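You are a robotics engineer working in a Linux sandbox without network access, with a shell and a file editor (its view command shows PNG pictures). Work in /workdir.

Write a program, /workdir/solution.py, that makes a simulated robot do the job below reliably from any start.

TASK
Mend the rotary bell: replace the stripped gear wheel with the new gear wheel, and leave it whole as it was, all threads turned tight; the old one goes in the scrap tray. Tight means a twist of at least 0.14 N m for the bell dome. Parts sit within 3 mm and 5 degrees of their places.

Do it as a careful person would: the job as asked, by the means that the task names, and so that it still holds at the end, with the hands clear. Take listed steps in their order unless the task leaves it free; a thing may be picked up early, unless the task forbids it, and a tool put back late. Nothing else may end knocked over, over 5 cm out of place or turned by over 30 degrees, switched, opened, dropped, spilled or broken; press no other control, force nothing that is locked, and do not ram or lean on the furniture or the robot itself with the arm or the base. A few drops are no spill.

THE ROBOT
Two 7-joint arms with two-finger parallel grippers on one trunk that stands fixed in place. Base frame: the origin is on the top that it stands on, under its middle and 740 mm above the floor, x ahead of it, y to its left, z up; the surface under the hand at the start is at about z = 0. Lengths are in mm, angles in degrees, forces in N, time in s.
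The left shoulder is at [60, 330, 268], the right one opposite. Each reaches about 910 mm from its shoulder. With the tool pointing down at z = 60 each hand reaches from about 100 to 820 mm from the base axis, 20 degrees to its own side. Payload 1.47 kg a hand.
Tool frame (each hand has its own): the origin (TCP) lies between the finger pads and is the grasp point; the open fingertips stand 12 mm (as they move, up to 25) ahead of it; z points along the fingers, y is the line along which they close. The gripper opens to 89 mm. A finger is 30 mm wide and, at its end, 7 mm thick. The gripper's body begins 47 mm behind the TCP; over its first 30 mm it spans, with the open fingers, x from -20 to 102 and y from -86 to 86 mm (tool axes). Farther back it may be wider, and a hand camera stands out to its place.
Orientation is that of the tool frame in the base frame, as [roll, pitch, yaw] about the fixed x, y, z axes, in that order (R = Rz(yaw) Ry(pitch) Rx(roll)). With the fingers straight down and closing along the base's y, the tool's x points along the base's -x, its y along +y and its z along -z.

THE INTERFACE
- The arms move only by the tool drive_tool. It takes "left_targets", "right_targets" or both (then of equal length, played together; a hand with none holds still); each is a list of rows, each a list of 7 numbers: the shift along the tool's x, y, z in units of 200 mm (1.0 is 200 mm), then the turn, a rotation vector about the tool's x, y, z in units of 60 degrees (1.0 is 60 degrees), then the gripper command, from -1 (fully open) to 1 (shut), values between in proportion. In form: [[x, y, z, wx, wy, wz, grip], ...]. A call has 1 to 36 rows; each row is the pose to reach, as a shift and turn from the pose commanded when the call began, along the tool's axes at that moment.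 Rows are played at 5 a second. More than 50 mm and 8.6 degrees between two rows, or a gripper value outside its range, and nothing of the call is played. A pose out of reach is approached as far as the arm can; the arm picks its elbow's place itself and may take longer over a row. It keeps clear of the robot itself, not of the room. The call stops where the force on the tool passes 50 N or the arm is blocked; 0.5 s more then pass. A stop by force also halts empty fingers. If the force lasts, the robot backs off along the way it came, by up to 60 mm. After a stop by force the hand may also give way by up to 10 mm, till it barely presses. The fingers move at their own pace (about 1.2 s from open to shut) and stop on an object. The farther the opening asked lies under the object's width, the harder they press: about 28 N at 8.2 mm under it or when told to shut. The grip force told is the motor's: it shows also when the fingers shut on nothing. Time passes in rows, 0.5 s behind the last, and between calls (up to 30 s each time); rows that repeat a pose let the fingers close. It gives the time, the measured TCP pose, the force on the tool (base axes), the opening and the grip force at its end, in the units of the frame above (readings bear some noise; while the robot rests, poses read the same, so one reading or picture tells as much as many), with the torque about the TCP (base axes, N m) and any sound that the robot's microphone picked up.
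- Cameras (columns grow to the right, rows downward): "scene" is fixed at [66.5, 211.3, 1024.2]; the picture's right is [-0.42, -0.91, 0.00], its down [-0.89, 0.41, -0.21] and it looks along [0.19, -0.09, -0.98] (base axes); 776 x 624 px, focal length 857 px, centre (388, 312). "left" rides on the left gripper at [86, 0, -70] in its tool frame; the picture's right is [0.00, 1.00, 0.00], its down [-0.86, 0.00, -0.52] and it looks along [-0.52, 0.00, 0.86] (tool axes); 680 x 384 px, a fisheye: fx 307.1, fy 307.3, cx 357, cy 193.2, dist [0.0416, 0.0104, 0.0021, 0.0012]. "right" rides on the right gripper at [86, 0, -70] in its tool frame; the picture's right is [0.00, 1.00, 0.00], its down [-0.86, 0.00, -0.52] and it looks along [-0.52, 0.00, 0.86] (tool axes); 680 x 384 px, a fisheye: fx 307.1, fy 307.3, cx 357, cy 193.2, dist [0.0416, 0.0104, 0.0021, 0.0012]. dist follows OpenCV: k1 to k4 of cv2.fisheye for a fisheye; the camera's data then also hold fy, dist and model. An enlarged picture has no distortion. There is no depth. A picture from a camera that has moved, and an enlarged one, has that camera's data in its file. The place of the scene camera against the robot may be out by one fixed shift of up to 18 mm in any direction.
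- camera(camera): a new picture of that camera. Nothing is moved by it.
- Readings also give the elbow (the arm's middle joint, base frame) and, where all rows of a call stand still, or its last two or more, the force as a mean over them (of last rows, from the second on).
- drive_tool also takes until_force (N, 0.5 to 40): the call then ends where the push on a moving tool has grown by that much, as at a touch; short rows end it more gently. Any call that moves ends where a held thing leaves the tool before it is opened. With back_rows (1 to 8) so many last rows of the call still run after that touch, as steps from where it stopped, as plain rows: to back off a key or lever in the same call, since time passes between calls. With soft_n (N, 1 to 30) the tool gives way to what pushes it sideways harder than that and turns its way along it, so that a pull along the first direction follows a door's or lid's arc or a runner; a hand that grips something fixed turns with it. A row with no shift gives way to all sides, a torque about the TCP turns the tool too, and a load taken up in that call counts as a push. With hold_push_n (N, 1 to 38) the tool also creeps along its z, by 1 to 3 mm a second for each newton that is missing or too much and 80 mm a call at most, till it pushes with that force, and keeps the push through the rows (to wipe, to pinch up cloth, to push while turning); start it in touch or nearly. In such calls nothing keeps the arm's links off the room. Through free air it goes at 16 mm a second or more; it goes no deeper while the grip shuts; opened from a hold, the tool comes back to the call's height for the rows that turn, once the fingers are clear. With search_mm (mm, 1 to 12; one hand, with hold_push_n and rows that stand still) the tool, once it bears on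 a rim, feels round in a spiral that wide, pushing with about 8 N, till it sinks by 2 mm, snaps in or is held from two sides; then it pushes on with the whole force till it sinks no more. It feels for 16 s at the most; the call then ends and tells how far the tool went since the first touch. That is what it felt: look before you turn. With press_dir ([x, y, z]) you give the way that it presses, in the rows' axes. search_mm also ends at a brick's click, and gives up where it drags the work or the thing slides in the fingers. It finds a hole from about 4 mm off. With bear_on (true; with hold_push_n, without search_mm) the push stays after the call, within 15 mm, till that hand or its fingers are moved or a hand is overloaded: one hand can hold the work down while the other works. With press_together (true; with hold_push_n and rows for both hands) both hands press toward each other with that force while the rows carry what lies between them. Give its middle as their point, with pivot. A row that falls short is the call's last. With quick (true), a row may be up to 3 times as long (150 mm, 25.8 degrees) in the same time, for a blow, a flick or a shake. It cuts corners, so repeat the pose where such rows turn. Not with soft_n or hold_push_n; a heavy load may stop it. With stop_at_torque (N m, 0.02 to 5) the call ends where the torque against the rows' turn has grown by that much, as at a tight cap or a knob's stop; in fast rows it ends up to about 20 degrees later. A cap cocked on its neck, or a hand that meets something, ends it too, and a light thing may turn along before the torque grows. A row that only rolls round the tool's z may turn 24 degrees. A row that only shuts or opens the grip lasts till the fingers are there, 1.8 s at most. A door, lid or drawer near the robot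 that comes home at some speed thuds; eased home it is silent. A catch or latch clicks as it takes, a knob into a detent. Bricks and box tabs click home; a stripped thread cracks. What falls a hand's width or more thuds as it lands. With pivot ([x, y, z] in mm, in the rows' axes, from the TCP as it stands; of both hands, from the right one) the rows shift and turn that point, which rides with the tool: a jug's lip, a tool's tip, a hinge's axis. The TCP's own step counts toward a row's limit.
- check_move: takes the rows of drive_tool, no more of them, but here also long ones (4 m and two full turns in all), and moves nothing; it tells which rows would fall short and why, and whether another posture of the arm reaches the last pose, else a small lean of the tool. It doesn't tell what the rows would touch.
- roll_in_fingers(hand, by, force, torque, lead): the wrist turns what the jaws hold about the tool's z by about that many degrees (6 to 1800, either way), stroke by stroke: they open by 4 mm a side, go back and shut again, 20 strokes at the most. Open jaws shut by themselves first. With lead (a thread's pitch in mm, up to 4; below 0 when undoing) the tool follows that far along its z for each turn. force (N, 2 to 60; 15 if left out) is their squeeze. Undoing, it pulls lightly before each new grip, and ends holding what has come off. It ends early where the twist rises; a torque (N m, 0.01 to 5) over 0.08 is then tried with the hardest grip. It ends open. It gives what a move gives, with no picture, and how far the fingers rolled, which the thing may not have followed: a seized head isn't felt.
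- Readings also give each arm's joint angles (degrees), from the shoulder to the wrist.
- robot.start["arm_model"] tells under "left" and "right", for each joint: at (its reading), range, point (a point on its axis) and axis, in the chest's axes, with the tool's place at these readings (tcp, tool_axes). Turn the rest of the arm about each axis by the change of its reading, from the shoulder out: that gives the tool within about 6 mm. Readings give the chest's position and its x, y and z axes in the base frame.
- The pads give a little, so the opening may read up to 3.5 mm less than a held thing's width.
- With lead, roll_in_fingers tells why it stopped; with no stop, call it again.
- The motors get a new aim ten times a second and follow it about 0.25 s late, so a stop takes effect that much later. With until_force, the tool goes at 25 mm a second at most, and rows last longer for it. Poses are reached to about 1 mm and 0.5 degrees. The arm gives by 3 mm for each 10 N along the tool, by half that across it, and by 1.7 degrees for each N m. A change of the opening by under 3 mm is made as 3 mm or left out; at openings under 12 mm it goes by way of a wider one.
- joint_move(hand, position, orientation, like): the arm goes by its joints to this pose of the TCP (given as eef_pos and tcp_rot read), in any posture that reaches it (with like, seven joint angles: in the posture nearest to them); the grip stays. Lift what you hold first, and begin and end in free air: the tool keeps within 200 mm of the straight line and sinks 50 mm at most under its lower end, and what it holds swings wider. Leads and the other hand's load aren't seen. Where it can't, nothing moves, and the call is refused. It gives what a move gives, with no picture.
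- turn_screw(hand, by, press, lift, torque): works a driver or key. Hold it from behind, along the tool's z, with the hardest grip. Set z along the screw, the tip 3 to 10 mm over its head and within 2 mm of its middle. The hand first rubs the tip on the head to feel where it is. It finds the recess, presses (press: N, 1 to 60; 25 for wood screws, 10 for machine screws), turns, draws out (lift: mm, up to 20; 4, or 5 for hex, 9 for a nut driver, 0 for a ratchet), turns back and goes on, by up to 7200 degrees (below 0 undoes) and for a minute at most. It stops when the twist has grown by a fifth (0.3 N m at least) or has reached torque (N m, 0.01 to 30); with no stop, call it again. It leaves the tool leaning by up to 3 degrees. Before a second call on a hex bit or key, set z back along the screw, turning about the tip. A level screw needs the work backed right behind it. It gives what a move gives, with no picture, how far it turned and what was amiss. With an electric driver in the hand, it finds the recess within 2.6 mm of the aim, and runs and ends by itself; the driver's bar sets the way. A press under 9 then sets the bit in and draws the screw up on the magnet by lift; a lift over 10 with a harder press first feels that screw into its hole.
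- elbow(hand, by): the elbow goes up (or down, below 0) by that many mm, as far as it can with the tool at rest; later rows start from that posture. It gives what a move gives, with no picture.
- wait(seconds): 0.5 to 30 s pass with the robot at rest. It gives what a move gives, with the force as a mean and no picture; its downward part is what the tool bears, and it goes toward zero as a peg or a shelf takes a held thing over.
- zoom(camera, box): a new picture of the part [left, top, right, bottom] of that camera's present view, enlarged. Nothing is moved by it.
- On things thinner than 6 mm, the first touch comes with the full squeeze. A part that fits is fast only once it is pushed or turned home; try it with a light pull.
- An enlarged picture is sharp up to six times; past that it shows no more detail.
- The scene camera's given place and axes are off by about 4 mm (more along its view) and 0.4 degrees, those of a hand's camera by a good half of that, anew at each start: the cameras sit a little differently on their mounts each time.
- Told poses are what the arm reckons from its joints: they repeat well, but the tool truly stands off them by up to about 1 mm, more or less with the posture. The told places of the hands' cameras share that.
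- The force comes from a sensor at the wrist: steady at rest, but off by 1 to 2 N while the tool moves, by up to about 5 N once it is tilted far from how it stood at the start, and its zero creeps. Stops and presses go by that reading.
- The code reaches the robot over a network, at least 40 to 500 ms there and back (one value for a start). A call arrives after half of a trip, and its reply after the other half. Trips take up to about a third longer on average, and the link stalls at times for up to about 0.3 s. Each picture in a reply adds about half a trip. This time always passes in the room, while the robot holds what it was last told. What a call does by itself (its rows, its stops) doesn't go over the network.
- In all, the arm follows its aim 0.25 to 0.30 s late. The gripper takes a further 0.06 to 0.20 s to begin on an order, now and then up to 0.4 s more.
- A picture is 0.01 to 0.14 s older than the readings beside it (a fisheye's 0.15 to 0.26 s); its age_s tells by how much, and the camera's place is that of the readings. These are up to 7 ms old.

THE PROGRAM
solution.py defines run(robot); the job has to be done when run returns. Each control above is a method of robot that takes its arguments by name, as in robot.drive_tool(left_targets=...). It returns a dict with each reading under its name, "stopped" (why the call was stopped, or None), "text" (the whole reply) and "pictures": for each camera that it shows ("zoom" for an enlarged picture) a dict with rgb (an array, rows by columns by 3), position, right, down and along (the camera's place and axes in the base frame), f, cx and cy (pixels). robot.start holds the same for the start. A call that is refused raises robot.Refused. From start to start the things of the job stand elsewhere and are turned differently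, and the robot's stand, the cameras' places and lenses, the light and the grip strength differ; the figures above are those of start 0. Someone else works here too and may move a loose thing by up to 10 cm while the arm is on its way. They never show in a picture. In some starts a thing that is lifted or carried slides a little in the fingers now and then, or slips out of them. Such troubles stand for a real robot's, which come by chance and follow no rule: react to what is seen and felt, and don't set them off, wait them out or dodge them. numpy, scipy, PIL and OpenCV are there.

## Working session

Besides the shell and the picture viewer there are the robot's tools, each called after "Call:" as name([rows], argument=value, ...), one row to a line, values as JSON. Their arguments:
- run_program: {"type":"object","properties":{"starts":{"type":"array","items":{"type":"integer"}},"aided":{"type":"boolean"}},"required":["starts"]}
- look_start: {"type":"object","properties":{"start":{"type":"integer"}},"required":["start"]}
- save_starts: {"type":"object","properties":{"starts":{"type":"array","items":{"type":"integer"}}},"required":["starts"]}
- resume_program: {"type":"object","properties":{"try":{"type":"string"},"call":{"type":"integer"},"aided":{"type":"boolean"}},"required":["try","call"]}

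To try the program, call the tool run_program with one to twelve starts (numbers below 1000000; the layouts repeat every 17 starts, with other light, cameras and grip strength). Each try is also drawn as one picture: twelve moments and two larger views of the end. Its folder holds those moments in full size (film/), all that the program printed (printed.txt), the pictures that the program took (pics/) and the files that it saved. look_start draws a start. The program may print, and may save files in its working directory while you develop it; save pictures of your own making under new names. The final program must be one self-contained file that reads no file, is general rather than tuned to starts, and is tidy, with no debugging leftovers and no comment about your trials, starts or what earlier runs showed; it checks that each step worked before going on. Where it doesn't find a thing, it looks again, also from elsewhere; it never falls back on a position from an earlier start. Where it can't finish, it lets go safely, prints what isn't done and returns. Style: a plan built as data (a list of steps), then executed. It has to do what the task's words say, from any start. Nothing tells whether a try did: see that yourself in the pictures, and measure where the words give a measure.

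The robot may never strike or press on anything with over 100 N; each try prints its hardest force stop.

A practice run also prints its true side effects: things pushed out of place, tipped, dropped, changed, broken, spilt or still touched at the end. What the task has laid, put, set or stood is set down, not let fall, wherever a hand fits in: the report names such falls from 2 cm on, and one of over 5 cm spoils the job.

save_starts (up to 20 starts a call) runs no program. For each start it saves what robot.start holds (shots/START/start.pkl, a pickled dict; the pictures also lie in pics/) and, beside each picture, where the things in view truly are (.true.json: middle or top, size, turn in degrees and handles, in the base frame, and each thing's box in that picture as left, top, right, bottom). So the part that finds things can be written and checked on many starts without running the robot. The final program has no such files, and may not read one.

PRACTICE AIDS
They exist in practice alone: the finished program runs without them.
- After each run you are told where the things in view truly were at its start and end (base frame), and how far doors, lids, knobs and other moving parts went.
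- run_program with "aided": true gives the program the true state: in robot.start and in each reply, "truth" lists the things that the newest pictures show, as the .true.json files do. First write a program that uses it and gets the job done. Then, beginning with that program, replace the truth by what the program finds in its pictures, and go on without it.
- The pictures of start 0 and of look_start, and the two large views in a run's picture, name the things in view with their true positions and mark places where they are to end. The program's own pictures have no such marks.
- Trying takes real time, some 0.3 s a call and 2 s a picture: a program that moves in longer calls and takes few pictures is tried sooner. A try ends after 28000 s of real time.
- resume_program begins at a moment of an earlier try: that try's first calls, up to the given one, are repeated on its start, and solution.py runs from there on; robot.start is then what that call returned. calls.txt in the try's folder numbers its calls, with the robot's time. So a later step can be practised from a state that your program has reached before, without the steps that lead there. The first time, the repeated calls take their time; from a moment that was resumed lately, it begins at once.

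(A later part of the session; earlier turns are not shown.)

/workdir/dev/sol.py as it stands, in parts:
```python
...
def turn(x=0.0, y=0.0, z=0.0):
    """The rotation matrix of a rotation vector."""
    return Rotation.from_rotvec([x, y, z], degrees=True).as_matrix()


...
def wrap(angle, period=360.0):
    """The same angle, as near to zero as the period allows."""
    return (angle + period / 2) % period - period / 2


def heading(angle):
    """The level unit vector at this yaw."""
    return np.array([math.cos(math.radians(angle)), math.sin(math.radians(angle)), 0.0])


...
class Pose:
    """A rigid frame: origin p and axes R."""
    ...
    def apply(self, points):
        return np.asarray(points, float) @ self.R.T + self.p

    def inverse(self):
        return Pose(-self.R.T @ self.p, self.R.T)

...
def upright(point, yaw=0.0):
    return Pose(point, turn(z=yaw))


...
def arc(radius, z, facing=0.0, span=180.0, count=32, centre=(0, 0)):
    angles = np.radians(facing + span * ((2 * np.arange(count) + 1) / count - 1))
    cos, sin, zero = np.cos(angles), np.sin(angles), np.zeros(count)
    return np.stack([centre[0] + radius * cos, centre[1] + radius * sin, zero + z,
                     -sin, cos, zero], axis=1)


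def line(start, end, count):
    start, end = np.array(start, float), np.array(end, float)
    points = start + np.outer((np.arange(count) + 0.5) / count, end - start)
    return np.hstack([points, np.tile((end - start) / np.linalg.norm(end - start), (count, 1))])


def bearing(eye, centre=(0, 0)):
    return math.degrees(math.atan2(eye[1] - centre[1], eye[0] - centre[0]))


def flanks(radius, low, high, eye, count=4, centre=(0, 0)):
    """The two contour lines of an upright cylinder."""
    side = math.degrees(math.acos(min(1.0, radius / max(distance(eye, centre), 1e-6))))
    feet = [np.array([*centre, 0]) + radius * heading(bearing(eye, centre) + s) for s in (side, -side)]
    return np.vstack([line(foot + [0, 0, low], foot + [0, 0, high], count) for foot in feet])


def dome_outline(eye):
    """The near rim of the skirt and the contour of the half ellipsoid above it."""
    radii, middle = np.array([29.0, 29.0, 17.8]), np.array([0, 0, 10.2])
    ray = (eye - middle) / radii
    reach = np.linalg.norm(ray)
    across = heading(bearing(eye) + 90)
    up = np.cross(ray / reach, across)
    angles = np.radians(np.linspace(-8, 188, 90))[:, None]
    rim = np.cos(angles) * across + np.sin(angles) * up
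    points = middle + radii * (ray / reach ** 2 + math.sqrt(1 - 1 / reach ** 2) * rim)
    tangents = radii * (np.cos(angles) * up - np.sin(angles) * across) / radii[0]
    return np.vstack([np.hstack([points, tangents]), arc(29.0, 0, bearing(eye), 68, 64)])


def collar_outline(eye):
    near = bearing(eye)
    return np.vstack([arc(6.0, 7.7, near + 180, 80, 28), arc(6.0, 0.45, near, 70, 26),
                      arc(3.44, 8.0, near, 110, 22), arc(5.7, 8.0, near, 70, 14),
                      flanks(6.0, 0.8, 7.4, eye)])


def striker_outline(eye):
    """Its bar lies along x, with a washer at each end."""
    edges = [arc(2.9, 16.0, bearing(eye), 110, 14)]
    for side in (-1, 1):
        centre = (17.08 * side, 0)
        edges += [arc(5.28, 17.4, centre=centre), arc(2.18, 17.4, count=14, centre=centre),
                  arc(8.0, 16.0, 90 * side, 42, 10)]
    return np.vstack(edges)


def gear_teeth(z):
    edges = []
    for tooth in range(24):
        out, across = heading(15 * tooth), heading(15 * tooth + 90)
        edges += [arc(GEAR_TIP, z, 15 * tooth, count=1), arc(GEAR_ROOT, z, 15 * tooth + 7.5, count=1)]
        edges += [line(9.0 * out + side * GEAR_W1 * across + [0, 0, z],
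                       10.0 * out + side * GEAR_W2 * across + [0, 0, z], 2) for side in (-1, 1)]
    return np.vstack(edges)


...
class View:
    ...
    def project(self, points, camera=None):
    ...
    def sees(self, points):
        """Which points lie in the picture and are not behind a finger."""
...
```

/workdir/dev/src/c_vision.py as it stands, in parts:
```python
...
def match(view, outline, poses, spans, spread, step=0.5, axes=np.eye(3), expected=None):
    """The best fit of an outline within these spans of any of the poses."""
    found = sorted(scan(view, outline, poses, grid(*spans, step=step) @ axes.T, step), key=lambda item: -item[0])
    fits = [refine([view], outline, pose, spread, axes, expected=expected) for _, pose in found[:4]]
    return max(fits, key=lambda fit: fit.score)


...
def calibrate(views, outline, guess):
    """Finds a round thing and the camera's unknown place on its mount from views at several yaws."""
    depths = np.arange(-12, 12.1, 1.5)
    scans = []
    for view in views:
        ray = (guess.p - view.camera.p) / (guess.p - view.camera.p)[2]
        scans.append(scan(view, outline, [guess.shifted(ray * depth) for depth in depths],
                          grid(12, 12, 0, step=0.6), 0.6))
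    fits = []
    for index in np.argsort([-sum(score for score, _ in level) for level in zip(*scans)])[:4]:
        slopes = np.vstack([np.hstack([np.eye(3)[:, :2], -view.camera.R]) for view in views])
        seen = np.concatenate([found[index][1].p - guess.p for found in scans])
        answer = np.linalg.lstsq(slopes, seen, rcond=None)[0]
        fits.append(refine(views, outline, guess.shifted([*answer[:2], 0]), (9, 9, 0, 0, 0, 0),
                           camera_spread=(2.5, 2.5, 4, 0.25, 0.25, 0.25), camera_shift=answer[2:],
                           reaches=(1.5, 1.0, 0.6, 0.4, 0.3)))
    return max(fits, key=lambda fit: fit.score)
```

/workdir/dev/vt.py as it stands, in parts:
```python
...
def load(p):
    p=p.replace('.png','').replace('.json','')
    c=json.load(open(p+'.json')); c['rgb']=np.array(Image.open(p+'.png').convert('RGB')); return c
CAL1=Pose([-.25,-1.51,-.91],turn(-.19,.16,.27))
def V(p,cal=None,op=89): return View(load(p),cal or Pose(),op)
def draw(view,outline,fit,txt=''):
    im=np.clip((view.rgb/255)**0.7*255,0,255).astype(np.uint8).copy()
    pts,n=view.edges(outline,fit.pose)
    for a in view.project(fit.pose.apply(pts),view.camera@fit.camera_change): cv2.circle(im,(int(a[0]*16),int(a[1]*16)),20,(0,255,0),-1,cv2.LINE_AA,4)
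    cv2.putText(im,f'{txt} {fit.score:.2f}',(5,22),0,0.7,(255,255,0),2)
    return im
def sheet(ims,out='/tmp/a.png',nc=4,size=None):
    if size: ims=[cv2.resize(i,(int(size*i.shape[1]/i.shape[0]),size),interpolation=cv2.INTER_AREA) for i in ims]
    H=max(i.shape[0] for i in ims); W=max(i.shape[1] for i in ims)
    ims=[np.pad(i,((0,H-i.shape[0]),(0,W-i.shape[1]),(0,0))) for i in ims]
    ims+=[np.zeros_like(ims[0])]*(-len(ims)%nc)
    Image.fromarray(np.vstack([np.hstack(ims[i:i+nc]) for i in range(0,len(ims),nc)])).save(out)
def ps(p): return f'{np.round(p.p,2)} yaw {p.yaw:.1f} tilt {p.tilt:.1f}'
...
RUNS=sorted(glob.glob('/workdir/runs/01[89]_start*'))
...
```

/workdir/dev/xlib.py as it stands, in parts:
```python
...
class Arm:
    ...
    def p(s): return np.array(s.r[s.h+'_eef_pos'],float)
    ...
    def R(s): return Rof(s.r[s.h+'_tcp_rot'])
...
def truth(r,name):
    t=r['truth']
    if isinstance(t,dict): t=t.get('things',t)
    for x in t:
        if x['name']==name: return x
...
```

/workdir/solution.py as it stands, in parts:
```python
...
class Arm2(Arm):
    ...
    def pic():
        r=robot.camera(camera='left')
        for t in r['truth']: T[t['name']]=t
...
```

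View /tmp/a.png

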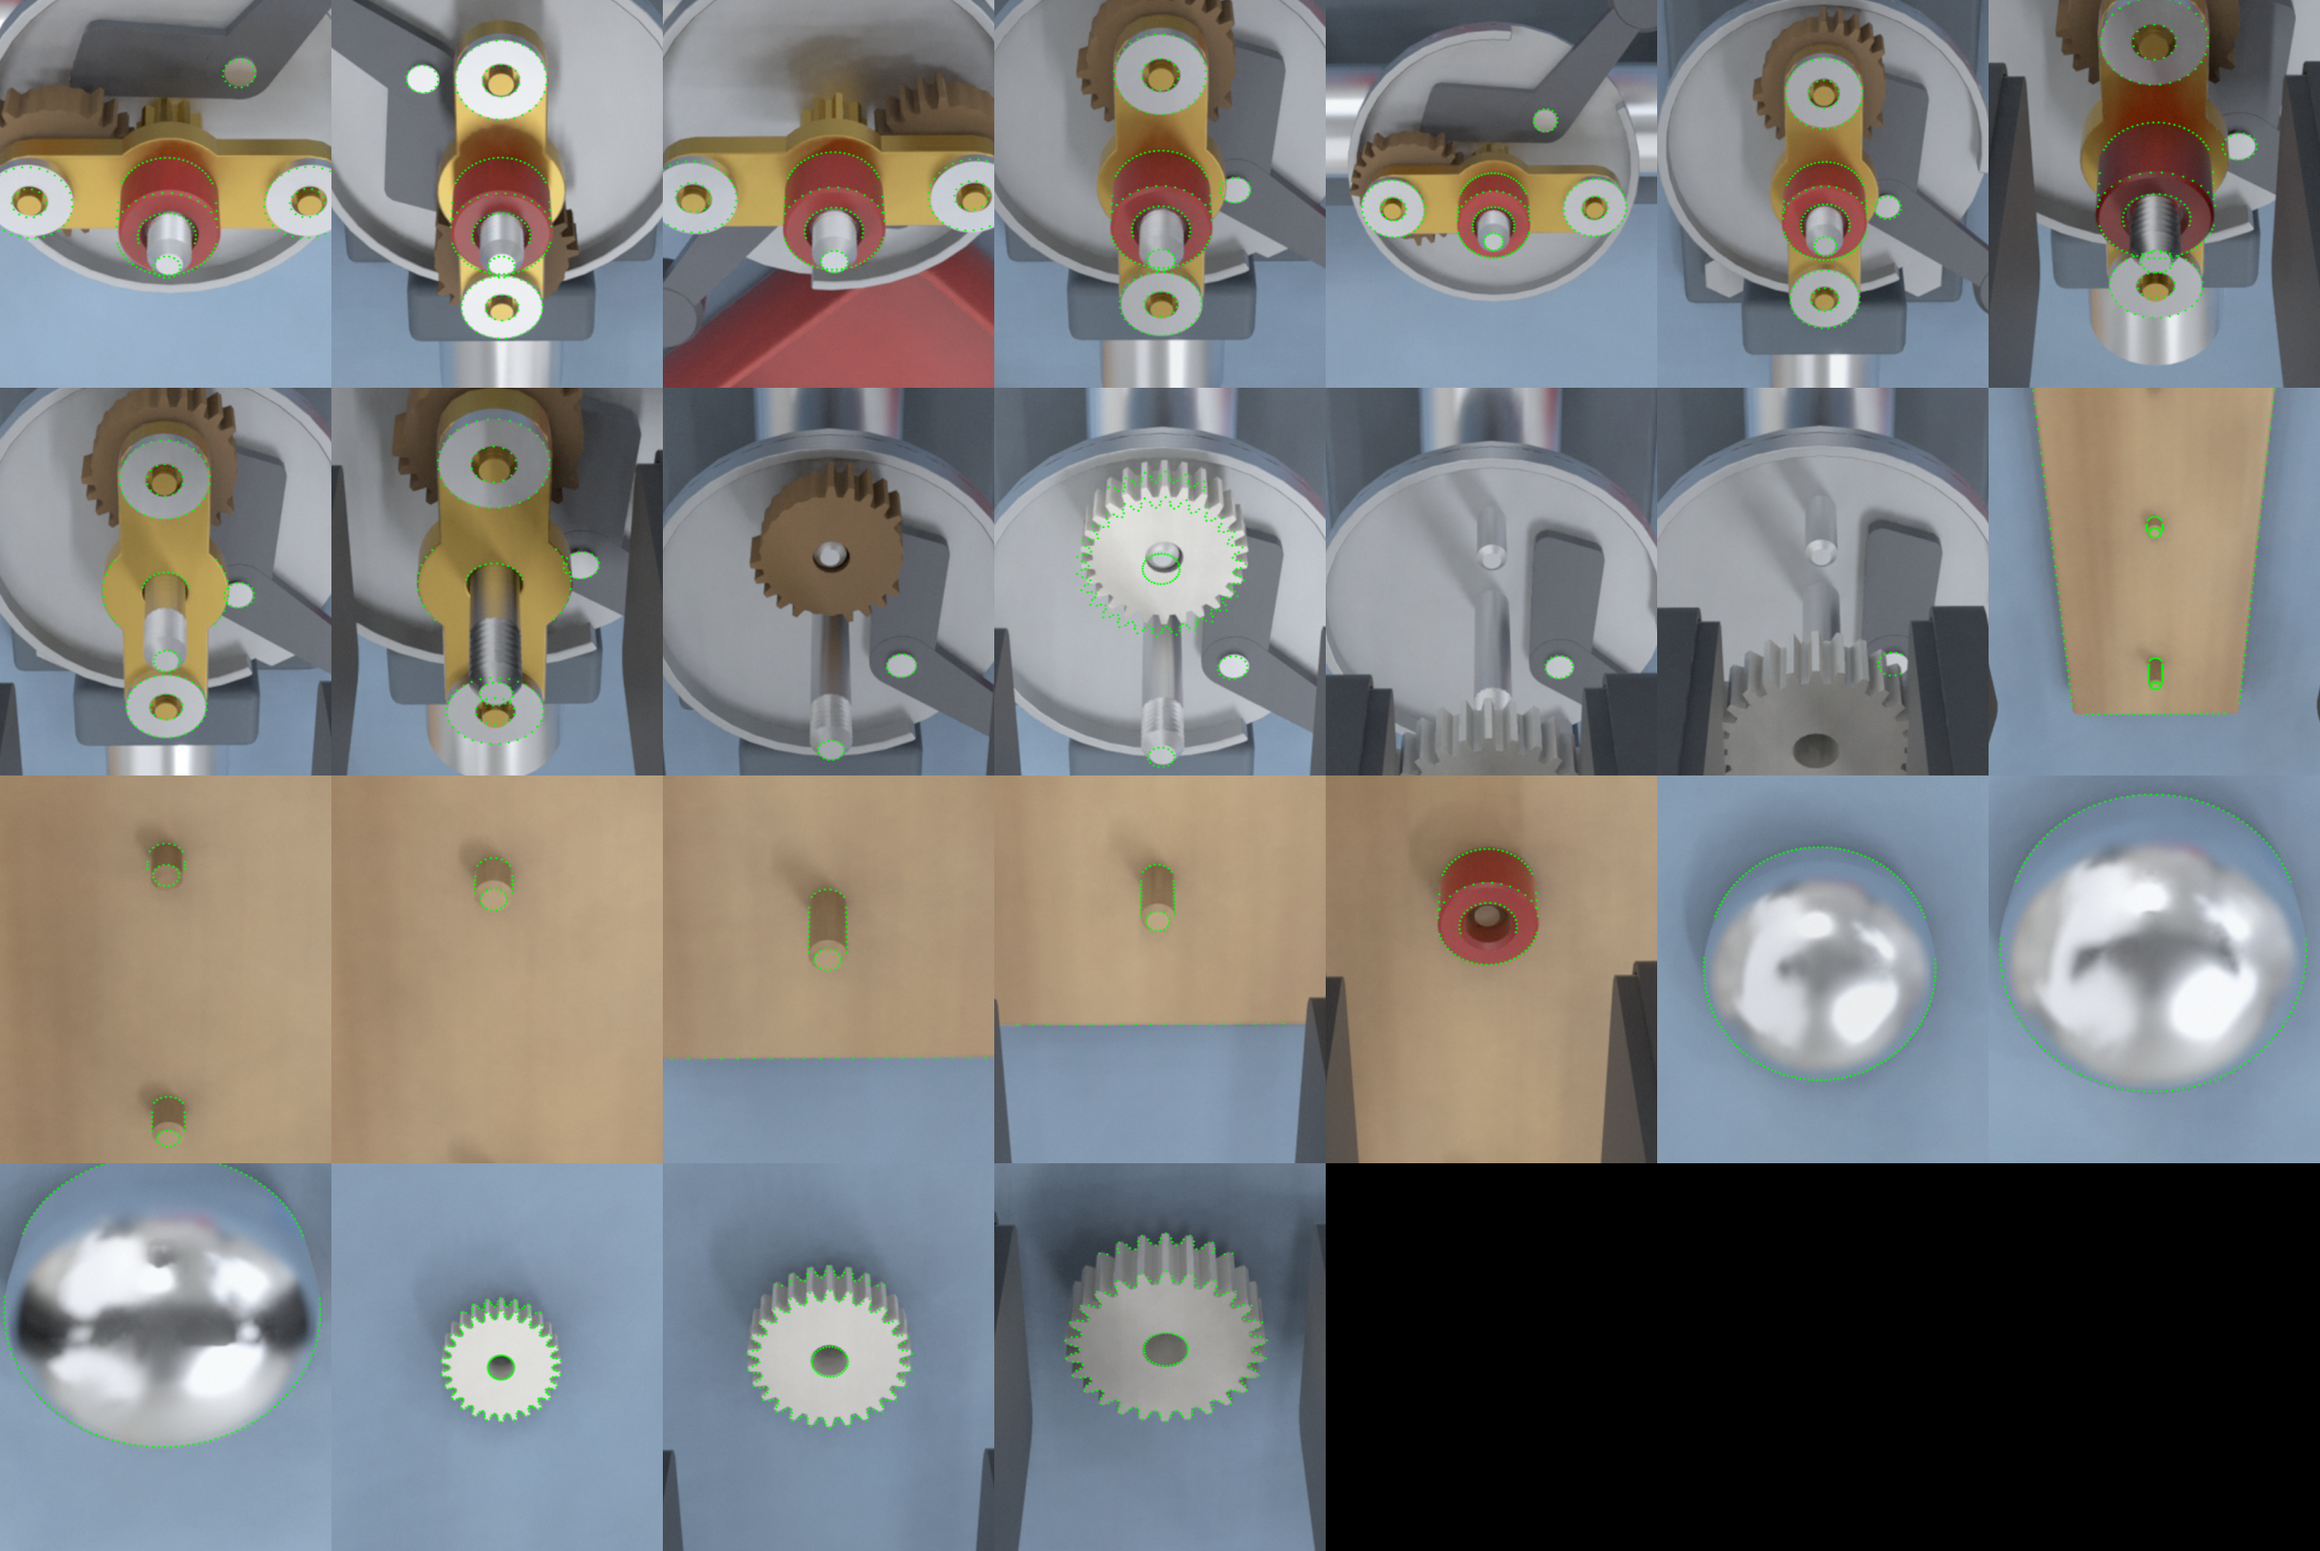

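```bash
cd /workdir; python3 - <<'E'
s=open('dev/src/b_shapes.py').read()
a=s.index('def dome_outline')
s=s[:a]+'''def dome_outline(eye):
    """The near rim of the skirt and the contour of the half ellipsoid above it."""
    radii, middle = np.array([28.93, 28.93, 18.0]), np.array([0, 0, 10.2])
    ray = (eye - middle) / radii
    reach = np.linalg.norm(ray)
    across = heading(bearing(eye) + 90)
    up = np.cross(ray / reach, across)
    angles = np.radians(np.linspace(-8, 188, 90))[:, None]
    rim = np.cos(angles) * across + np.sin(angles) * up
    points = middle + radii * (ray / reach ** 2 + math.sqrt(1 - 1 / reach ** 2) * rim)
    tangents = radii * (np.cos(angles) * up - np.sin(angles) * across) / radii[0]
    return np.vstack([np.hstack([points, tangents]), arc(radii[0], 0, bearing(eye), 68, 64)])


def collar_outline(eye):
    near = bearing(eye)
    return np.vstack([arc(6.0, 7.57, near + 180, 80, 28), arc(6.0, 0.2, near, 70, 26),
                      arc(3.42, 8.0, near, 110, 22), flanks(6.0, 0.8, 7.4, eye)])


def striker_outline(eye):
    """Its bar lies along x, with a washer at each end."""
    edges = [arc(3.0, 15.3, bearing(eye), 80, 10)]
    for side in (-1, 1):
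        centre = (17.05 * side, 0)
        edges += [arc(5.3, 17.0, centre=centre), arc(2.14, 17.0, count=14, centre=centre),
                  arc(7.95, 15.3, 90 * side, 42, 10)]
    return np.vstack(edges)


TOOTH_PITCH = 360 / 26


def gear_teeth(z):
    edges = []
    for angle in np.arange(26) * TOOTH_PITCH:
        out, across, level = heading(angle), heading(angle + 90), np.array([0, 0, z])
        edges += [arc(10.37, z, angle, count=1), arc(8.89, z, angle + TOOTH_PITCH / 2, count=1)]
        edges += [line(level + 9.0 * out + 0.71 * side * across, level + 10.0 * out + 0.47 * side * across, 1)
                  for side in (-1, 1)]
    return np.vstack(edges)


GEAR_TOP = np.vstack([gear_teeth(11.0), arc(2.27, 11.0, count=24)])
GEAR_UNDERSIDE = gear_teeth(5.1)


def gear_outline(eye):
    """The toothed wheel; the small pinion that it stands on is hidden under it."""
    facing = GEAR_UNDERSIDE[:, :3] @ heading(bearing(eye)) > 7.5
    return np.vstack([GEAR_TOP, GEAR_UNDERSIDE[facing]])


def peg_outline(eye, height, centre=(0, 0)):
    return np.vstack([arc(1.52, height, count=16, centre=centre), arc(2.2, 0, bearing(eye, centre), 70, 8, centre),
                      flanks(2.2, 0.3, height - 0.8, eye, round(height), centre)])


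BOARD_TOP = 10.0
PEGS = {"low peg": (-51.3, 3.2), "middle peg": (-9.7, 5.2), "tall peg": (44.6, 10.2)}


def board_outline(eye):
    """The top face, with its length along x, and the pegs on it (place along x, height)."""
    edges = []
    for side in (-1, 1):
        edges += [line([-66, 29.8 * side, BOARD_TOP], [66, 29.8 * side, BOARD_TOP], 40),
                  line([69.9 * side, -26, BOARD_TOP], [69.9 * side, 26, BOARD_TOP], 24)]
    for along, height in PEGS.values():
        edges.append(peg_outline(eye, height, (along, 0)) + [0, 0, BOARD_TOP, 0, 0, 0])
    return np.vstack(edges)


'''
open('dev/src/b_shapes.py','w').write(s)
s=open('dev/src/c_vision.py').read()
s=s.replace('camera_spread=(2.5, 2.5, 4, 0.25, 0.25, 0.25)','camera_spread=(2.5, 2.5, 4, 0.05, 0.05, 0.05)')
open('dev/src/c_vision.py','w').write(s)
s=open('dev/vt.py').read()
s=s.replace("CAL1=Pose([-.25,-1.51,-.91],turn(-.19,.16,.27))","CAL1=Pose([-.1,-1.63,-.61],turn(-.14,.07,.3)); np.set_printoptions(suppress=True,linewidth=200)")
open('dev/vt.py','w').write(s)
E
cat dev/src/*.py > dev/sol.py
cat > dev/t_hand.py <<'E'
from vt import *
def P(r,n): return f'runs/{r}_start1/pics/{n:03d}_zoom'
sets=[('collar',collar_outline,12,26.3,[0],[('008',179),('008',182),('008',186),('008',189),('011',293),('011',296),('011',303)]),
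('striker',striker_outline,16,36.5,[84,87,90,93,96],[('008',202),('008',204),('008',209),('008',212),('010',216),('011',273),('011',276),('011',283)]),
('gear',gear_outline,19.5,31,np.arange(0,13.8,2.3),[('008',225),('008',227),('010',246),('010',248),('011',263)]),
('dome',dome_outline,57,23.5,[0],[('012',345),('012',347),('012',350),('013',357),('013',360),('014',None),('015',None)])]
ims=[]
for name,o,op,h,yaws,pics in sets:
    for r,n in pics:
        try: pic=P(r,n) if n else sorted(glob.glob(f'runs/{r}_start1/pics/*zoom.png'))[0]
        except IndexError: continue
        v=V(pic,CAL1,op); t=time.time()
        base=v.tool@Pose([0,0,h],np.diag([-1,1,-1])@turn(z=-90))
        poses=[Pose(base.p,v.tool.R@turn(y=b)@v.tool.R.T@base.R@turn(z=y)) for y in yaws for b in (-8,0,8)]
        f=match(v,o,poses,(4,0.4,4),(2,0.5,2,0.5,5,20 if len(yaws)>1 else 0),step=0.4,axes=v.tool.R)
        g=v.tool.inverse()@f.pose
        print(name,pic[5:8],pic[-8-4:-5],'tool z',round(v.tool.p[2],1),np.round(g.p,2),'lean',np.round(np.degrees(g.R[:2,2]),1),'yaw',round(f.pose.yaw,1),round(f.score,2),round(time.time()-t,1))
        ims.append(draw(v,o,f,pic[5:8]+pic[-12:-9]))
sheet(ims,nc=7,size=330)
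E
python3 dev/t_hand.py
```

```text
collar 008 ics/179 tool z 97.2 [ 0.29  0.03 26.23] lean [-0.1 -0. ] yaw -0.1 0.69 0.2
collar 008 ics/182 tool z 124.5 [ 0.07  0.03 26.5 ] lean [-1.2 -0.1] yaw -0.1 0.83 0.2
collar 008 ics/186 tool z 60.2 [ 0.04  0.05 26.51] lean [-0.7 -0.2] yaw -0.1 0.89 0.2
collar 008 ics/189 tool z 40.5 [ 0.17  0.04 26.38] lean [-0.8 -0. ] yaw -0.1 0.86 0.2
collar 011 ics/293 tool z 38.1 [ 1.04  0.07 28.4 ] lean [-0.2 -0.1] yaw 0.3 0.76 0.2
collar 011 ics/296 tool z 135.2 [ 0.69  0.07 28.78] lean [-0.4 -0. ] yaw 0.3 0.82 0.2
collar 011 ics/303 tool z 111.6 [ 0.49  0.05 28.99] lean [-0.1 -0. ] yaw 0.3 0.82 0.2
striker 008 ics/202 tool z 91.5 [ 0.06  0.06 36.81] lean [ 0.  -0.2] yaw 90.0 0.7 0.4
striker 008 ics/204 tool z 134.5 [-0.36  0.09 37.14] lean [ 0.3 -0.2] yaw 90.0 0.87 0.4
striker 008 ics/209 tool z 72.3 [-0.39  0.08 37.18] lean [ 0.3 -0.2] yaw 90.0 0.87 0.3
striker 008 ics/212 tool z 56.5 [-0.23  0.17 36.95] lean [ 0.5 -0.4] yaw 90.0 0.88 0.3
striker 010 ics/216 tool z 46.8 [-0.13  0.08 36.95] lean [ 0.2 -0.3] yaw 89.9 0.87 0.3
striker 011 ics/273 tool z 46.7 [ 0.24 -0.07 37.14] lean [0.7 0.5] yaw 92.7 0.88 0.3
striker 011 ics/276 tool z 135.4 [ 0.3  -0.04 37.07] lean [0.7 0.5] yaw 92.7 0.87 0.3
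striker 011 ics/283 tool z 91.9 [ 0.35 -0.05 37.06] lean [0.6 0.4] yaw 92.7 0.75 0.3
gear 008 ics/225 tool z 85.1 [ 1.76  0.04 30.17] lean [-0.6 -0.1] yaw 6.9 0.53 0.4
gear 008 ics/227 tool z 134.2 [ 1.86  0.05 30.08] lean [-0.8 -0.1] yaw 7.0 0.63 0.4
gear 010 ics/246 tool z 31.4 [ 0.35  0.02 31.57] lean [0.2 0.2] yaw 6.6 0.73 0.4
gear 010 ics/248 tool z 135.1 [ 0.71  0.02 31.26] lean [-0.2  0.2] yaw 6.7 0.68 0.4
gear 011 ics/263 tool z 86.2 [ 0.66  0.04 31.26] lean [-0.1 -0.1] yaw 6.8 0.63 0.4
dome 012 ics/345 tool z 24.2 [ 2.77  0.07 23.98] lean [-0.7 -0.1] yaw -0.2 0.77 0.1
dome 012 ics/347 tool z 136.1 [ 2.46  0.06 23.87] lean [0.8 0. ] yaw -0.2 0.76 0.1
dome 012 ics/350 tool z 134.2 [ 2.35  0.03 23.97] lean [ 1.1 -0.1] yaw -0.2 0.72 0.2
dome 013 ics/357 tool z 135.3 [ 1.49  0.04 23.21] lean [1.  0.1] yaw -0.2 0.75 0.2
dome 013 ics/360 tool z 133.8 [ 1.45  0.02 23.26] lean [1.1 0. ] yaw -0.2 0.72 0.2
dome 014 325_zoo tool z 107.4 [ 0.65 -0.38 27.22] lean [9.1 0. ] yaw -0.2 0.26 0.2
dome 015 362_zoo tool z 134.1 [ 1.45  0.02 23.27] lean [1.1 0.1] yaw -0.2 0.71 0.2
```

View /tmp/a.png

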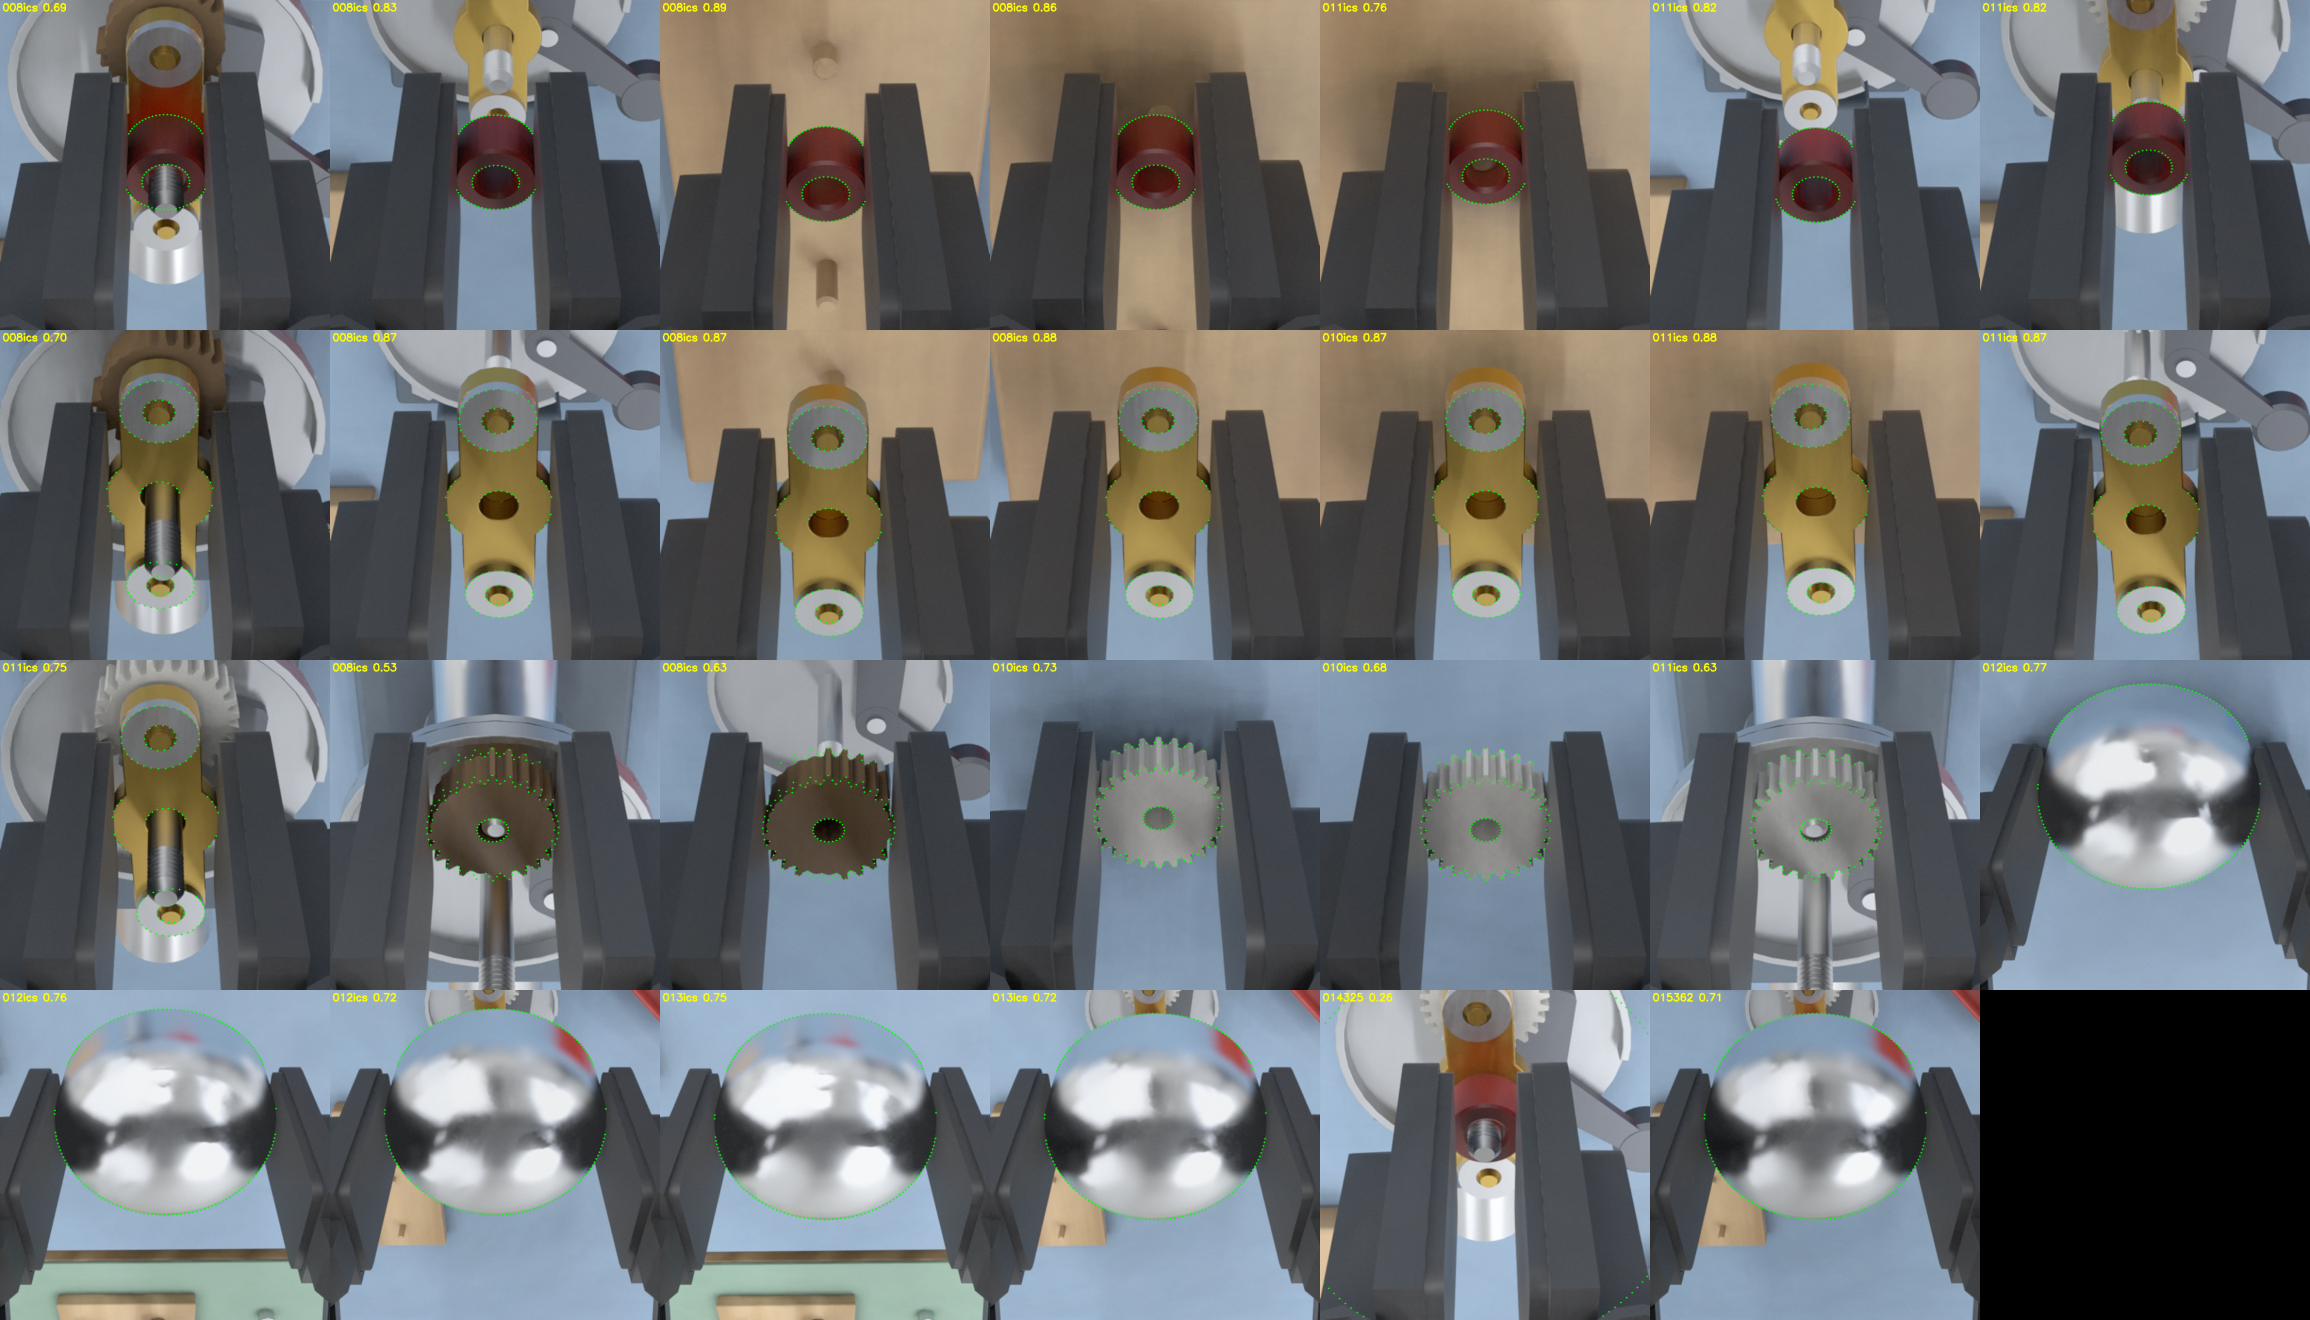

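```bash
cd /workdir; cat > dev/t_x.py <<'E'
from vt import *
def P(r,n): return f'runs/{r}_start1/pics/{n:03d}_zoom'
for r,n,op in [('008',220,32),('008',222,32),('008',225,19),('011',263,19),('011',266,32)]:
    v=V(P(r,n),CAL1,op)
    for sz in (0,3):
        f=match(v,gear_outline,[upright([318,155,55],y) for y in np.arange(0,13.8,2.3)],(4,4,0),(3,3,sz,0,0,20),step=0.4)
        print(r,n,np.round(v.tool.p,1),ps(f.pose),round(f.score,2))
E
python3 dev/t_x.py
cat > dev/src/d_survey.py <<'E'
# -------------------------------------------------------------- colour survey

CELL = 2.0
MAP_X, MAP_Y = np.arange(-20, 620, CELL), np.arange(-400, 560, CELL)

# Tints are (log red/green, log blue/green), less those of the table top.
TINTS = {"table": ((0.0, 0.0), 0.11), "pale": ((0.29, -0.27), 0.17), "wood": ((0.53, -0.63), 0.2),
         "red": ((1.45, -0.2), 0.6), "brass": ((0.53, -1.3), 0.4), "brown": ((0.7, -0.77), 0.25)}


def disc(radius):
    cells = np.arange(-int(radius / CELL), int(radius / CELL) + 1) * CELL
    return (np.hypot(*np.meshgrid(cells, cells)) <= radius).astype(np.uint8)


def disc_mean(mask, outer, inner=0.0):
    kernel = disc(outer).astype(np.float32)
    if inner:
        kernel -= np.pad(disc(inner), (len(kernel) - len(disc(inner))) // 2)
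    return cv2.filter2D(mask.astype(np.float32), -1, kernel / kernel.sum(), borderType=cv2.BORDER_CONSTANT)


def map_point(row, column, z=0.0):
    return np.array([MAP_X[0] + CELL * row, MAP_Y[0] + CELL * column, z])


def map_cell(point):
    return (np.clip(np.round((point[..., 0] - MAP_X[0]) / CELL).astype(int), 0, len(MAP_X) - 1),
            np.clip(np.round((point[..., 1] - MAP_Y[0]) / CELL).astype(int), 0, len(MAP_Y) - 1))


class Plan:
    """A wide view laid flat on the level plane at height z."""

    def __init__(self, view, z, table=None):
        x, y = np.meshgrid(MAP_X, MAP_Y, indexing="ij")
        points = np.stack([x, y, np.full_like(x, z)], axis=-1)
        pixels = view.project(points).astype(np.float32)
        ahead = (points - view.camera.p) @ view.camera.R[:, 2] / np.linalg.norm(points - view.camera.p, axis=-1)
        self.seen = view.sees(points) & (ahead > 0.6) & (view.tool.inverse().apply(points) @ [1, 0, 0.75] > 25)
        rgb = cv2.remap(cv2.GaussianBlur(view.rgb, (0, 0), 0.7), pixels[..., 0], pixels[..., 1], cv2.INTER_LINEAR)
        red, green, blue = np.moveaxis(np.log(rgb + 4), -1, 0)
        self.colour = np.stack([red - green, blue - green, green], axis=-1)
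        self.table = self.commonest() if table is None else table

    def commonest(self):
        """The tint and brightness of the table top: the commonest bluish colour."""
        colours = self.colour[self.seen]
        colours = colours[colours[:, 1] - colours[:, 0] >= np.percentile(colours[:, 1] - colours[:, 0], 60)]
        return np.median(colours, axis=0)

    def mask(self, tint):
        centre, width = TINTS[tint]
        relative = self.colour - self.table
        low, high = {"table": (-0.7, 0.4), "pale": (-0.1, 2.0)}.get(tint, (-1.6, 1.0))
        return (self.seen & (np.linalg.norm(relative[..., :2] - centre, axis=-1) < width)
                & (relative[..., 2] > low) & (relative[..., 2] < high))

    def spots(self, tint, radius):
        """Round patches of this tint with something else about them, as (score, point)."""
        mask = self.mask(tint)
        score = disc_mean(mask, 0.85 * radius) - disc_mean(mask | ~self.seen, 1.4 * radius + 12, 1.4 * radius + 2)
        score = cv2.GaussianBlur(score, (0, 0), 0.15 * radius / CELL + 0.5)
        peaks = (score > 0.3) & (score == cv2.dilate(score, disc(2 * radius)))
        return [(float(score[cell]), map_point(*cell)) for cell in zip(*np.nonzero(peaks))]

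    def boxes(self, tint, length, width):
        """Oblong patches of this tint and size, as (score, pose with x along the length)."""
        mask = cv2.morphologyEx(self.mask(tint).astype(np.uint8), cv2.MORPH_CLOSE, disc(4))
        found = []
        for contour in cv2.findContours(cv2.morphologyEx(mask, cv2.MORPH_OPEN, disc(4)),
                                        cv2.RETR_EXTERNAL, cv2.CHAIN_APPROX_SIMPLE)[0]:
            (column, row), sides, angle = cv2.minAreaRect(contour)
            misfit = abs(max(sides) * CELL - length) / length + abs(min(sides) * CELL - width) / width
            if misfit < 0.45:
                found.append((1 - misfit, upright(map_point(row, column), 90 * (sides[0] > sides[1]) - angle)))
        return found


E
cat dev/src/*.py > dev/sol.py
cat > dev/t_survey.py <<'E'
from vt import *
ims=[]
col=dict(table=(0,0,160),pale=(255,255,255),wood=(200,150,60),red=(255,0,0),brass=(255,255,0),brown=(120,60,0))
for r in RUNS:
    T=json.load(open(r+'/truth.json'))
    vs=[V(p) for p in sorted(glob.glob(r+'/pics/*left.png'))[1:4]]
    t=time.time()
    table=Plan(vs[1],0).table; print(r,np.round(table,2),[np.round(Plan(v,0).table,2) for v in vs])
    for name,z,fn in [('bell dome',78,lambda p:p.spots('pale',25)),('new gear wheel',10,lambda p:p.spots('pale',10)),('bell parts board',10,lambda p:p.boxes('wood',140,60)),('scrap tray',24,lambda p:p.boxes('red',110,80))]:
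        c=sorted([(s,k,q) for k,v in enumerate(vs) for s,q in fn(Plan(v,z,table))],key=lambda a:-a[0])[:5]
        print('  ',name,[(round(s,2),k,[int(x) for x in (getattr(q,'p',q)-T[name]['centre'])[:2]])+((round(wrap(q.yaw-T[name]['yaw'],180)),) if hasattr(q,'p') else ()) for s,k,q in c])
    print(time.time()-t)
    if len(ims)<18:
      for v in vs:
        p=Plan(v,10,table); im=np.exp(np.stack([p.colour[...,0]+p.colour[...,2],p.colour[...,2],p.colour[...,1]+p.colour[...,2]],-1))*p.seen[...,None]; im2=np.zeros_like(im)+60*p.seen[...,None]
        for k,c in col.items(): im2[p.mask(k)]=c
        ims+=[np.clip(im,0,255).astype(np.uint8),im2.astype(np.uint8)]
sheet(ims[0:6:2]+ims[1:6:2]+ims[7::2],nc=3)
E
python3 dev/t_survey.py
```

```text
008 220 [318.6 155.8 123.8] [317.87 154.27  55.  ] yaw 6.8 tilt 0.0 0.57
008 220 [318.6 155.8 123.8] [317.86 154.61  54.5 ] yaw 6.8 tilt 0.0 0.58
008 222 [318.5 156.2  85.1] [317.94 154.55  55.  ] yaw 6.8 tilt 0.0 0.56
008 222 [318.5 156.2  85.1] [317.95 154.92  54.63] yaw 6.8 tilt 0.0 0.57
008 225 [318.5 156.2  85.1] [318.52 154.54  55.  ] yaw 6.8 tilt 0.0 0.55
008 225 [318.5 156.2  85.1] [318.52 154.85  54.68] yaw 6.9 tilt 0.0 0.56
011 263 [317.8 154.9  86.2] [317.82 154.13  55.  ] yaw 6.8 tilt 0.0 0.66
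011 263 [317.8 154.9  86.2] [317.81 154.37  54.76] yaw 6.8 tilt 0.0 0.66
011 266 [317.8 155.2 119.8] [317.6  153.92  55.  ] yaw 6.8 tilt 0.0 0.83
011 266 [317.8 155.2 119.8] [317.6  154.16  54.65] yaw 6.8 tilt 0.0 0.83
/workdir/runs/018_start3 [-0.12  0.1   4.88] [array([-0.12,  0.1 ,  4.86], dtype=float32), array([-0.12,  0.1 ,  4.88], dtype=float32), array([-0.12,  0.1 ,  4.79], dtype=float32)]
   bell dome [(0.77, 0, [-264, 316]), (0.68, 1, [8, 0]), (0.6, 0, [328, 226]), (0.54, 2, [188, -172]), (0.52, 0, [176, 204])]
   new gear wheel [(0.81, 2, [3, -1]), (0.78, 0, [-113, 523]), (0.68, 0, [-1, 381]), (0.67, 0, [-31, 299]), (0.67, 0, [-113, 409])]
   bell parts board [(0.86, 1, [5, -3], 0)]
   scrap tray [(0.91, 2, [4, -3], 0)]
1.6030545234680176
/workdir/runs/019_start17 [-0.17  0.12  4.84] [array([-0.17,  0.11,  4.92], dtype=float32), array([-0.17,  0.12,  4.84], dtype=float32), array([-0.17,  0.12,  4.84], dtype=float32)]
   bell dome [(0.86, 1, [2, 0]), (0.66, 2, [-324, -192]), (0.64, 1, [-324, -46]), (0.63, 0, [-324, 148]), (0.63, 0, [-324, 328])]
   new gear wheel [(0.82, 2, [3, -2]), (0.69, 0, [-85, 288]), (0.69, 1, [-109, 266]), (0.67, 0, [-77, 334]), (0.67, 0, [-119, 270])]
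   bell parts board [(0.8, 0, [-4, 2], 0), (0.71, 1, [-2, -13], 0)]
   scrap tray [(0.93, 2, [0, 0], 0)]
1.4293262958526611
/workdir/runs/019_start19 [-0.19  0.14  4.74] [array([-0.19,  0.13,  4.89], dtype=float32), array([-0.19,  0.14,  4.74], dtype=float32), array([-0.19,  0.15,  4.81], dtype=float32)]
   bell dome [(0.87, 1, [-2, -2]), (0.59, 2, [-326, -246]), (0.57, 0, [-326, 280]), (0.57, 1, [-326, -96]), (0.56, 0, [-322, 154])]
   new gear wheel [(0.84, 2, [-2, -3]), (0.8, 1, [-2, -1]), (0.72, 2, [394, -209]), (0.69, 1, [134, 3]), (0.68, 1, [-138, 163])]
   bell parts board [(0.84, 0, [-5, -2], 0)]
   scrap tray [(0.95, 2, [-1, -4], 0), (0.8, 1, [2, 15], 14)]
1.2253119945526123
/workdir/runs/019_start21 [-0.16  0.14  4.54] [array([-0.15,  0.13,  4.62], dtype=float32), array([-0.16,  0.14,  4.54], dtype=float32), array([-0.16,  0.14,  4.41], dtype=float32)]
   bell dome [(0.83, 2, [2, 2]), (0.63, 2, [-326, -96]), (0.58, 1, [-326, 54]), (0.55, 0, [-188, 276]), (0.53, 2, [146, -92])]
   new gear wheel [(0.85, 2, [0, 2]), (0.79, 1, [98, 70]), (0.77, 2, [98, -36]), (0.65, 0, [-132, 358]), (0.64, 1, [-204, 282])]
   bell parts board [(0.86, 1, [-1, 1], 0)]
   scrap tray [(0.95, 2, [0, 0], 2)]
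1.1420576572418213
/workdir/runs/019_start22 [-0.22  0.18  4.83] [array([-0.22,  0.18,  4.78], dtype=float32), array([-0.22,  0.18,  4.83], dtype=float32), array([-0.22,  0.18,  4.7 ], dtype=float32)]
   bell dome [(0.79, 1, [4, 0]), (0.66, 0, [-268, 320]), (0.6, 0, [-160, 218]), (0.55, 2, [174, -98]), (0.52, 0, [-266, 246])]
   new gear wheel [(0.88, 2, [0, 2]), (0.72, 0, [-352, 516]), (0.69, 0, [-350, 408]), (0.68, 2, [-74, 48]), (0.66, 0, [-244, 382])]
   bell parts board [(0.87, 1, [-1, 0], 0)]
   scrap tray [(0.91, 2, [4, -3], -1)]
1.1323738098144531
/workdir/runs/019_start23 [-0.2   0.17  5.  ] [array([-0.2 ,  0.16,  4.94], dtype=float32), array([-0.2 ,  0.17,  5.  ], dtype=float32), array([-0.21,  0.18,  4.95], dtype=float32)]
   bell dome [(0.82, 1, [6, 0]), (0.64, 2, [168, -282]), (0.55, 0, [-266, 216]), (0.53, 2, [188, -168]), (0.52, 2, [294, -166])]
   new gear wheel [(0.8, 2, [3, -2]), (0.75, 2, [257, -56]), (0.74, 2, [255, -134]), (0.71, 0, [-163, 334]), (0.71, 0, [-205, 316])]
   bell parts board [(0.81, 0, [1, -2], 0)]
   scrap tray [(0.97, 2, [4, -3], 0)]
1.1396970748901367
/workdir/runs/019_start24 [-0.15  0.12  4.7 ] [array([-0.15,  0.12,  4.73], dtype=float32), array([-0.15,  0.12,  4.7 ], dtype=float32), array([-0.15,  0.12,  4.69], dtype=float32)]
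   bell dome [(0.9, 2, [6, 2]), (0.68, 2, [-322, -90]), (0.64, 1, [-322, 54]), (0.59, 0, [-324, 240]), (0.57, 1, [-324, 124])]
   new gear wheel [(0.86, 2, [2, 3]), (0.86, 2, [4, 3]), (0.71, 2, [-50, 49]), (0.68, 1, [-52, 157]), (0.67, 0, [-324, 355])]
   bell parts board [(0.81, 1, [2, 0], 0)]
   scrap tray [(0.88, 2, [7, 6], -1)]
1.1703925132751465
/workdir/runs/019_start25 [-0.15  0.13  4.85] [array([-0.14,  0.11,  4.86], dtype=float32), array([-0.15,  0.13,  4.85], dtype=float32), array([-0.15,  0.14,  4.75], dtype=float32)]
   bell dome [(0.74, 1, [2, 2]), (0.62, 2, [-326, -196]), (0.6, 0, [-326, 144]), (0.58, 2, [242, -136]), (0.58, 0, [-326, 322])]
   new gear wheel [(0.83, 2, [-2, -1]), (0.69, 2, [364, -185]), (0.68, 0, [-110, 287]), (0.68, 1, [-110, 285]), (0.67, 0, [-112, 325])]
   bell parts board [(0.86, 0, [-3, -1], 0), (0.68, 1, [-2, -13], 0)]
   scrap tray [(0.95, 2, [0, -1], 0)]
1.0960872173309326
/workdir/runs/019_start26 [-0.13  0.15  4.7 ] [array([-0.13,  0.14,  4.73], dtype=float32), array([-0.13,  0.15,  4.7 ], dtype=float32), array([-0.13,  0.15,  4.74], dtype=float32)]
   bell dome [(0.81, 1, [2, 0]), (0.66, 2, [-324, -196]), (0.63, 0, [-324, 142]), (0.63, 1, [-324, -50]), (0.62, 0, [-310, 252])]
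   new gear wheel [(0.84, 2, [0, -2]), (0.74, 1, [-8, 72]), (0.68, 0, [-268, 286]), (0.65, 1, [-288, 286]), (0.64, 0, [-252, 388])]
   bell parts board [(0.83, 0, [-1, 1], 0), (0.7, 1, [-2, -12], 0)]
   scrap tray [(0.96, 1, [-1, 0], -2), (0.83, 2, [-2, -17], 0)]
1.0841093063354492
```

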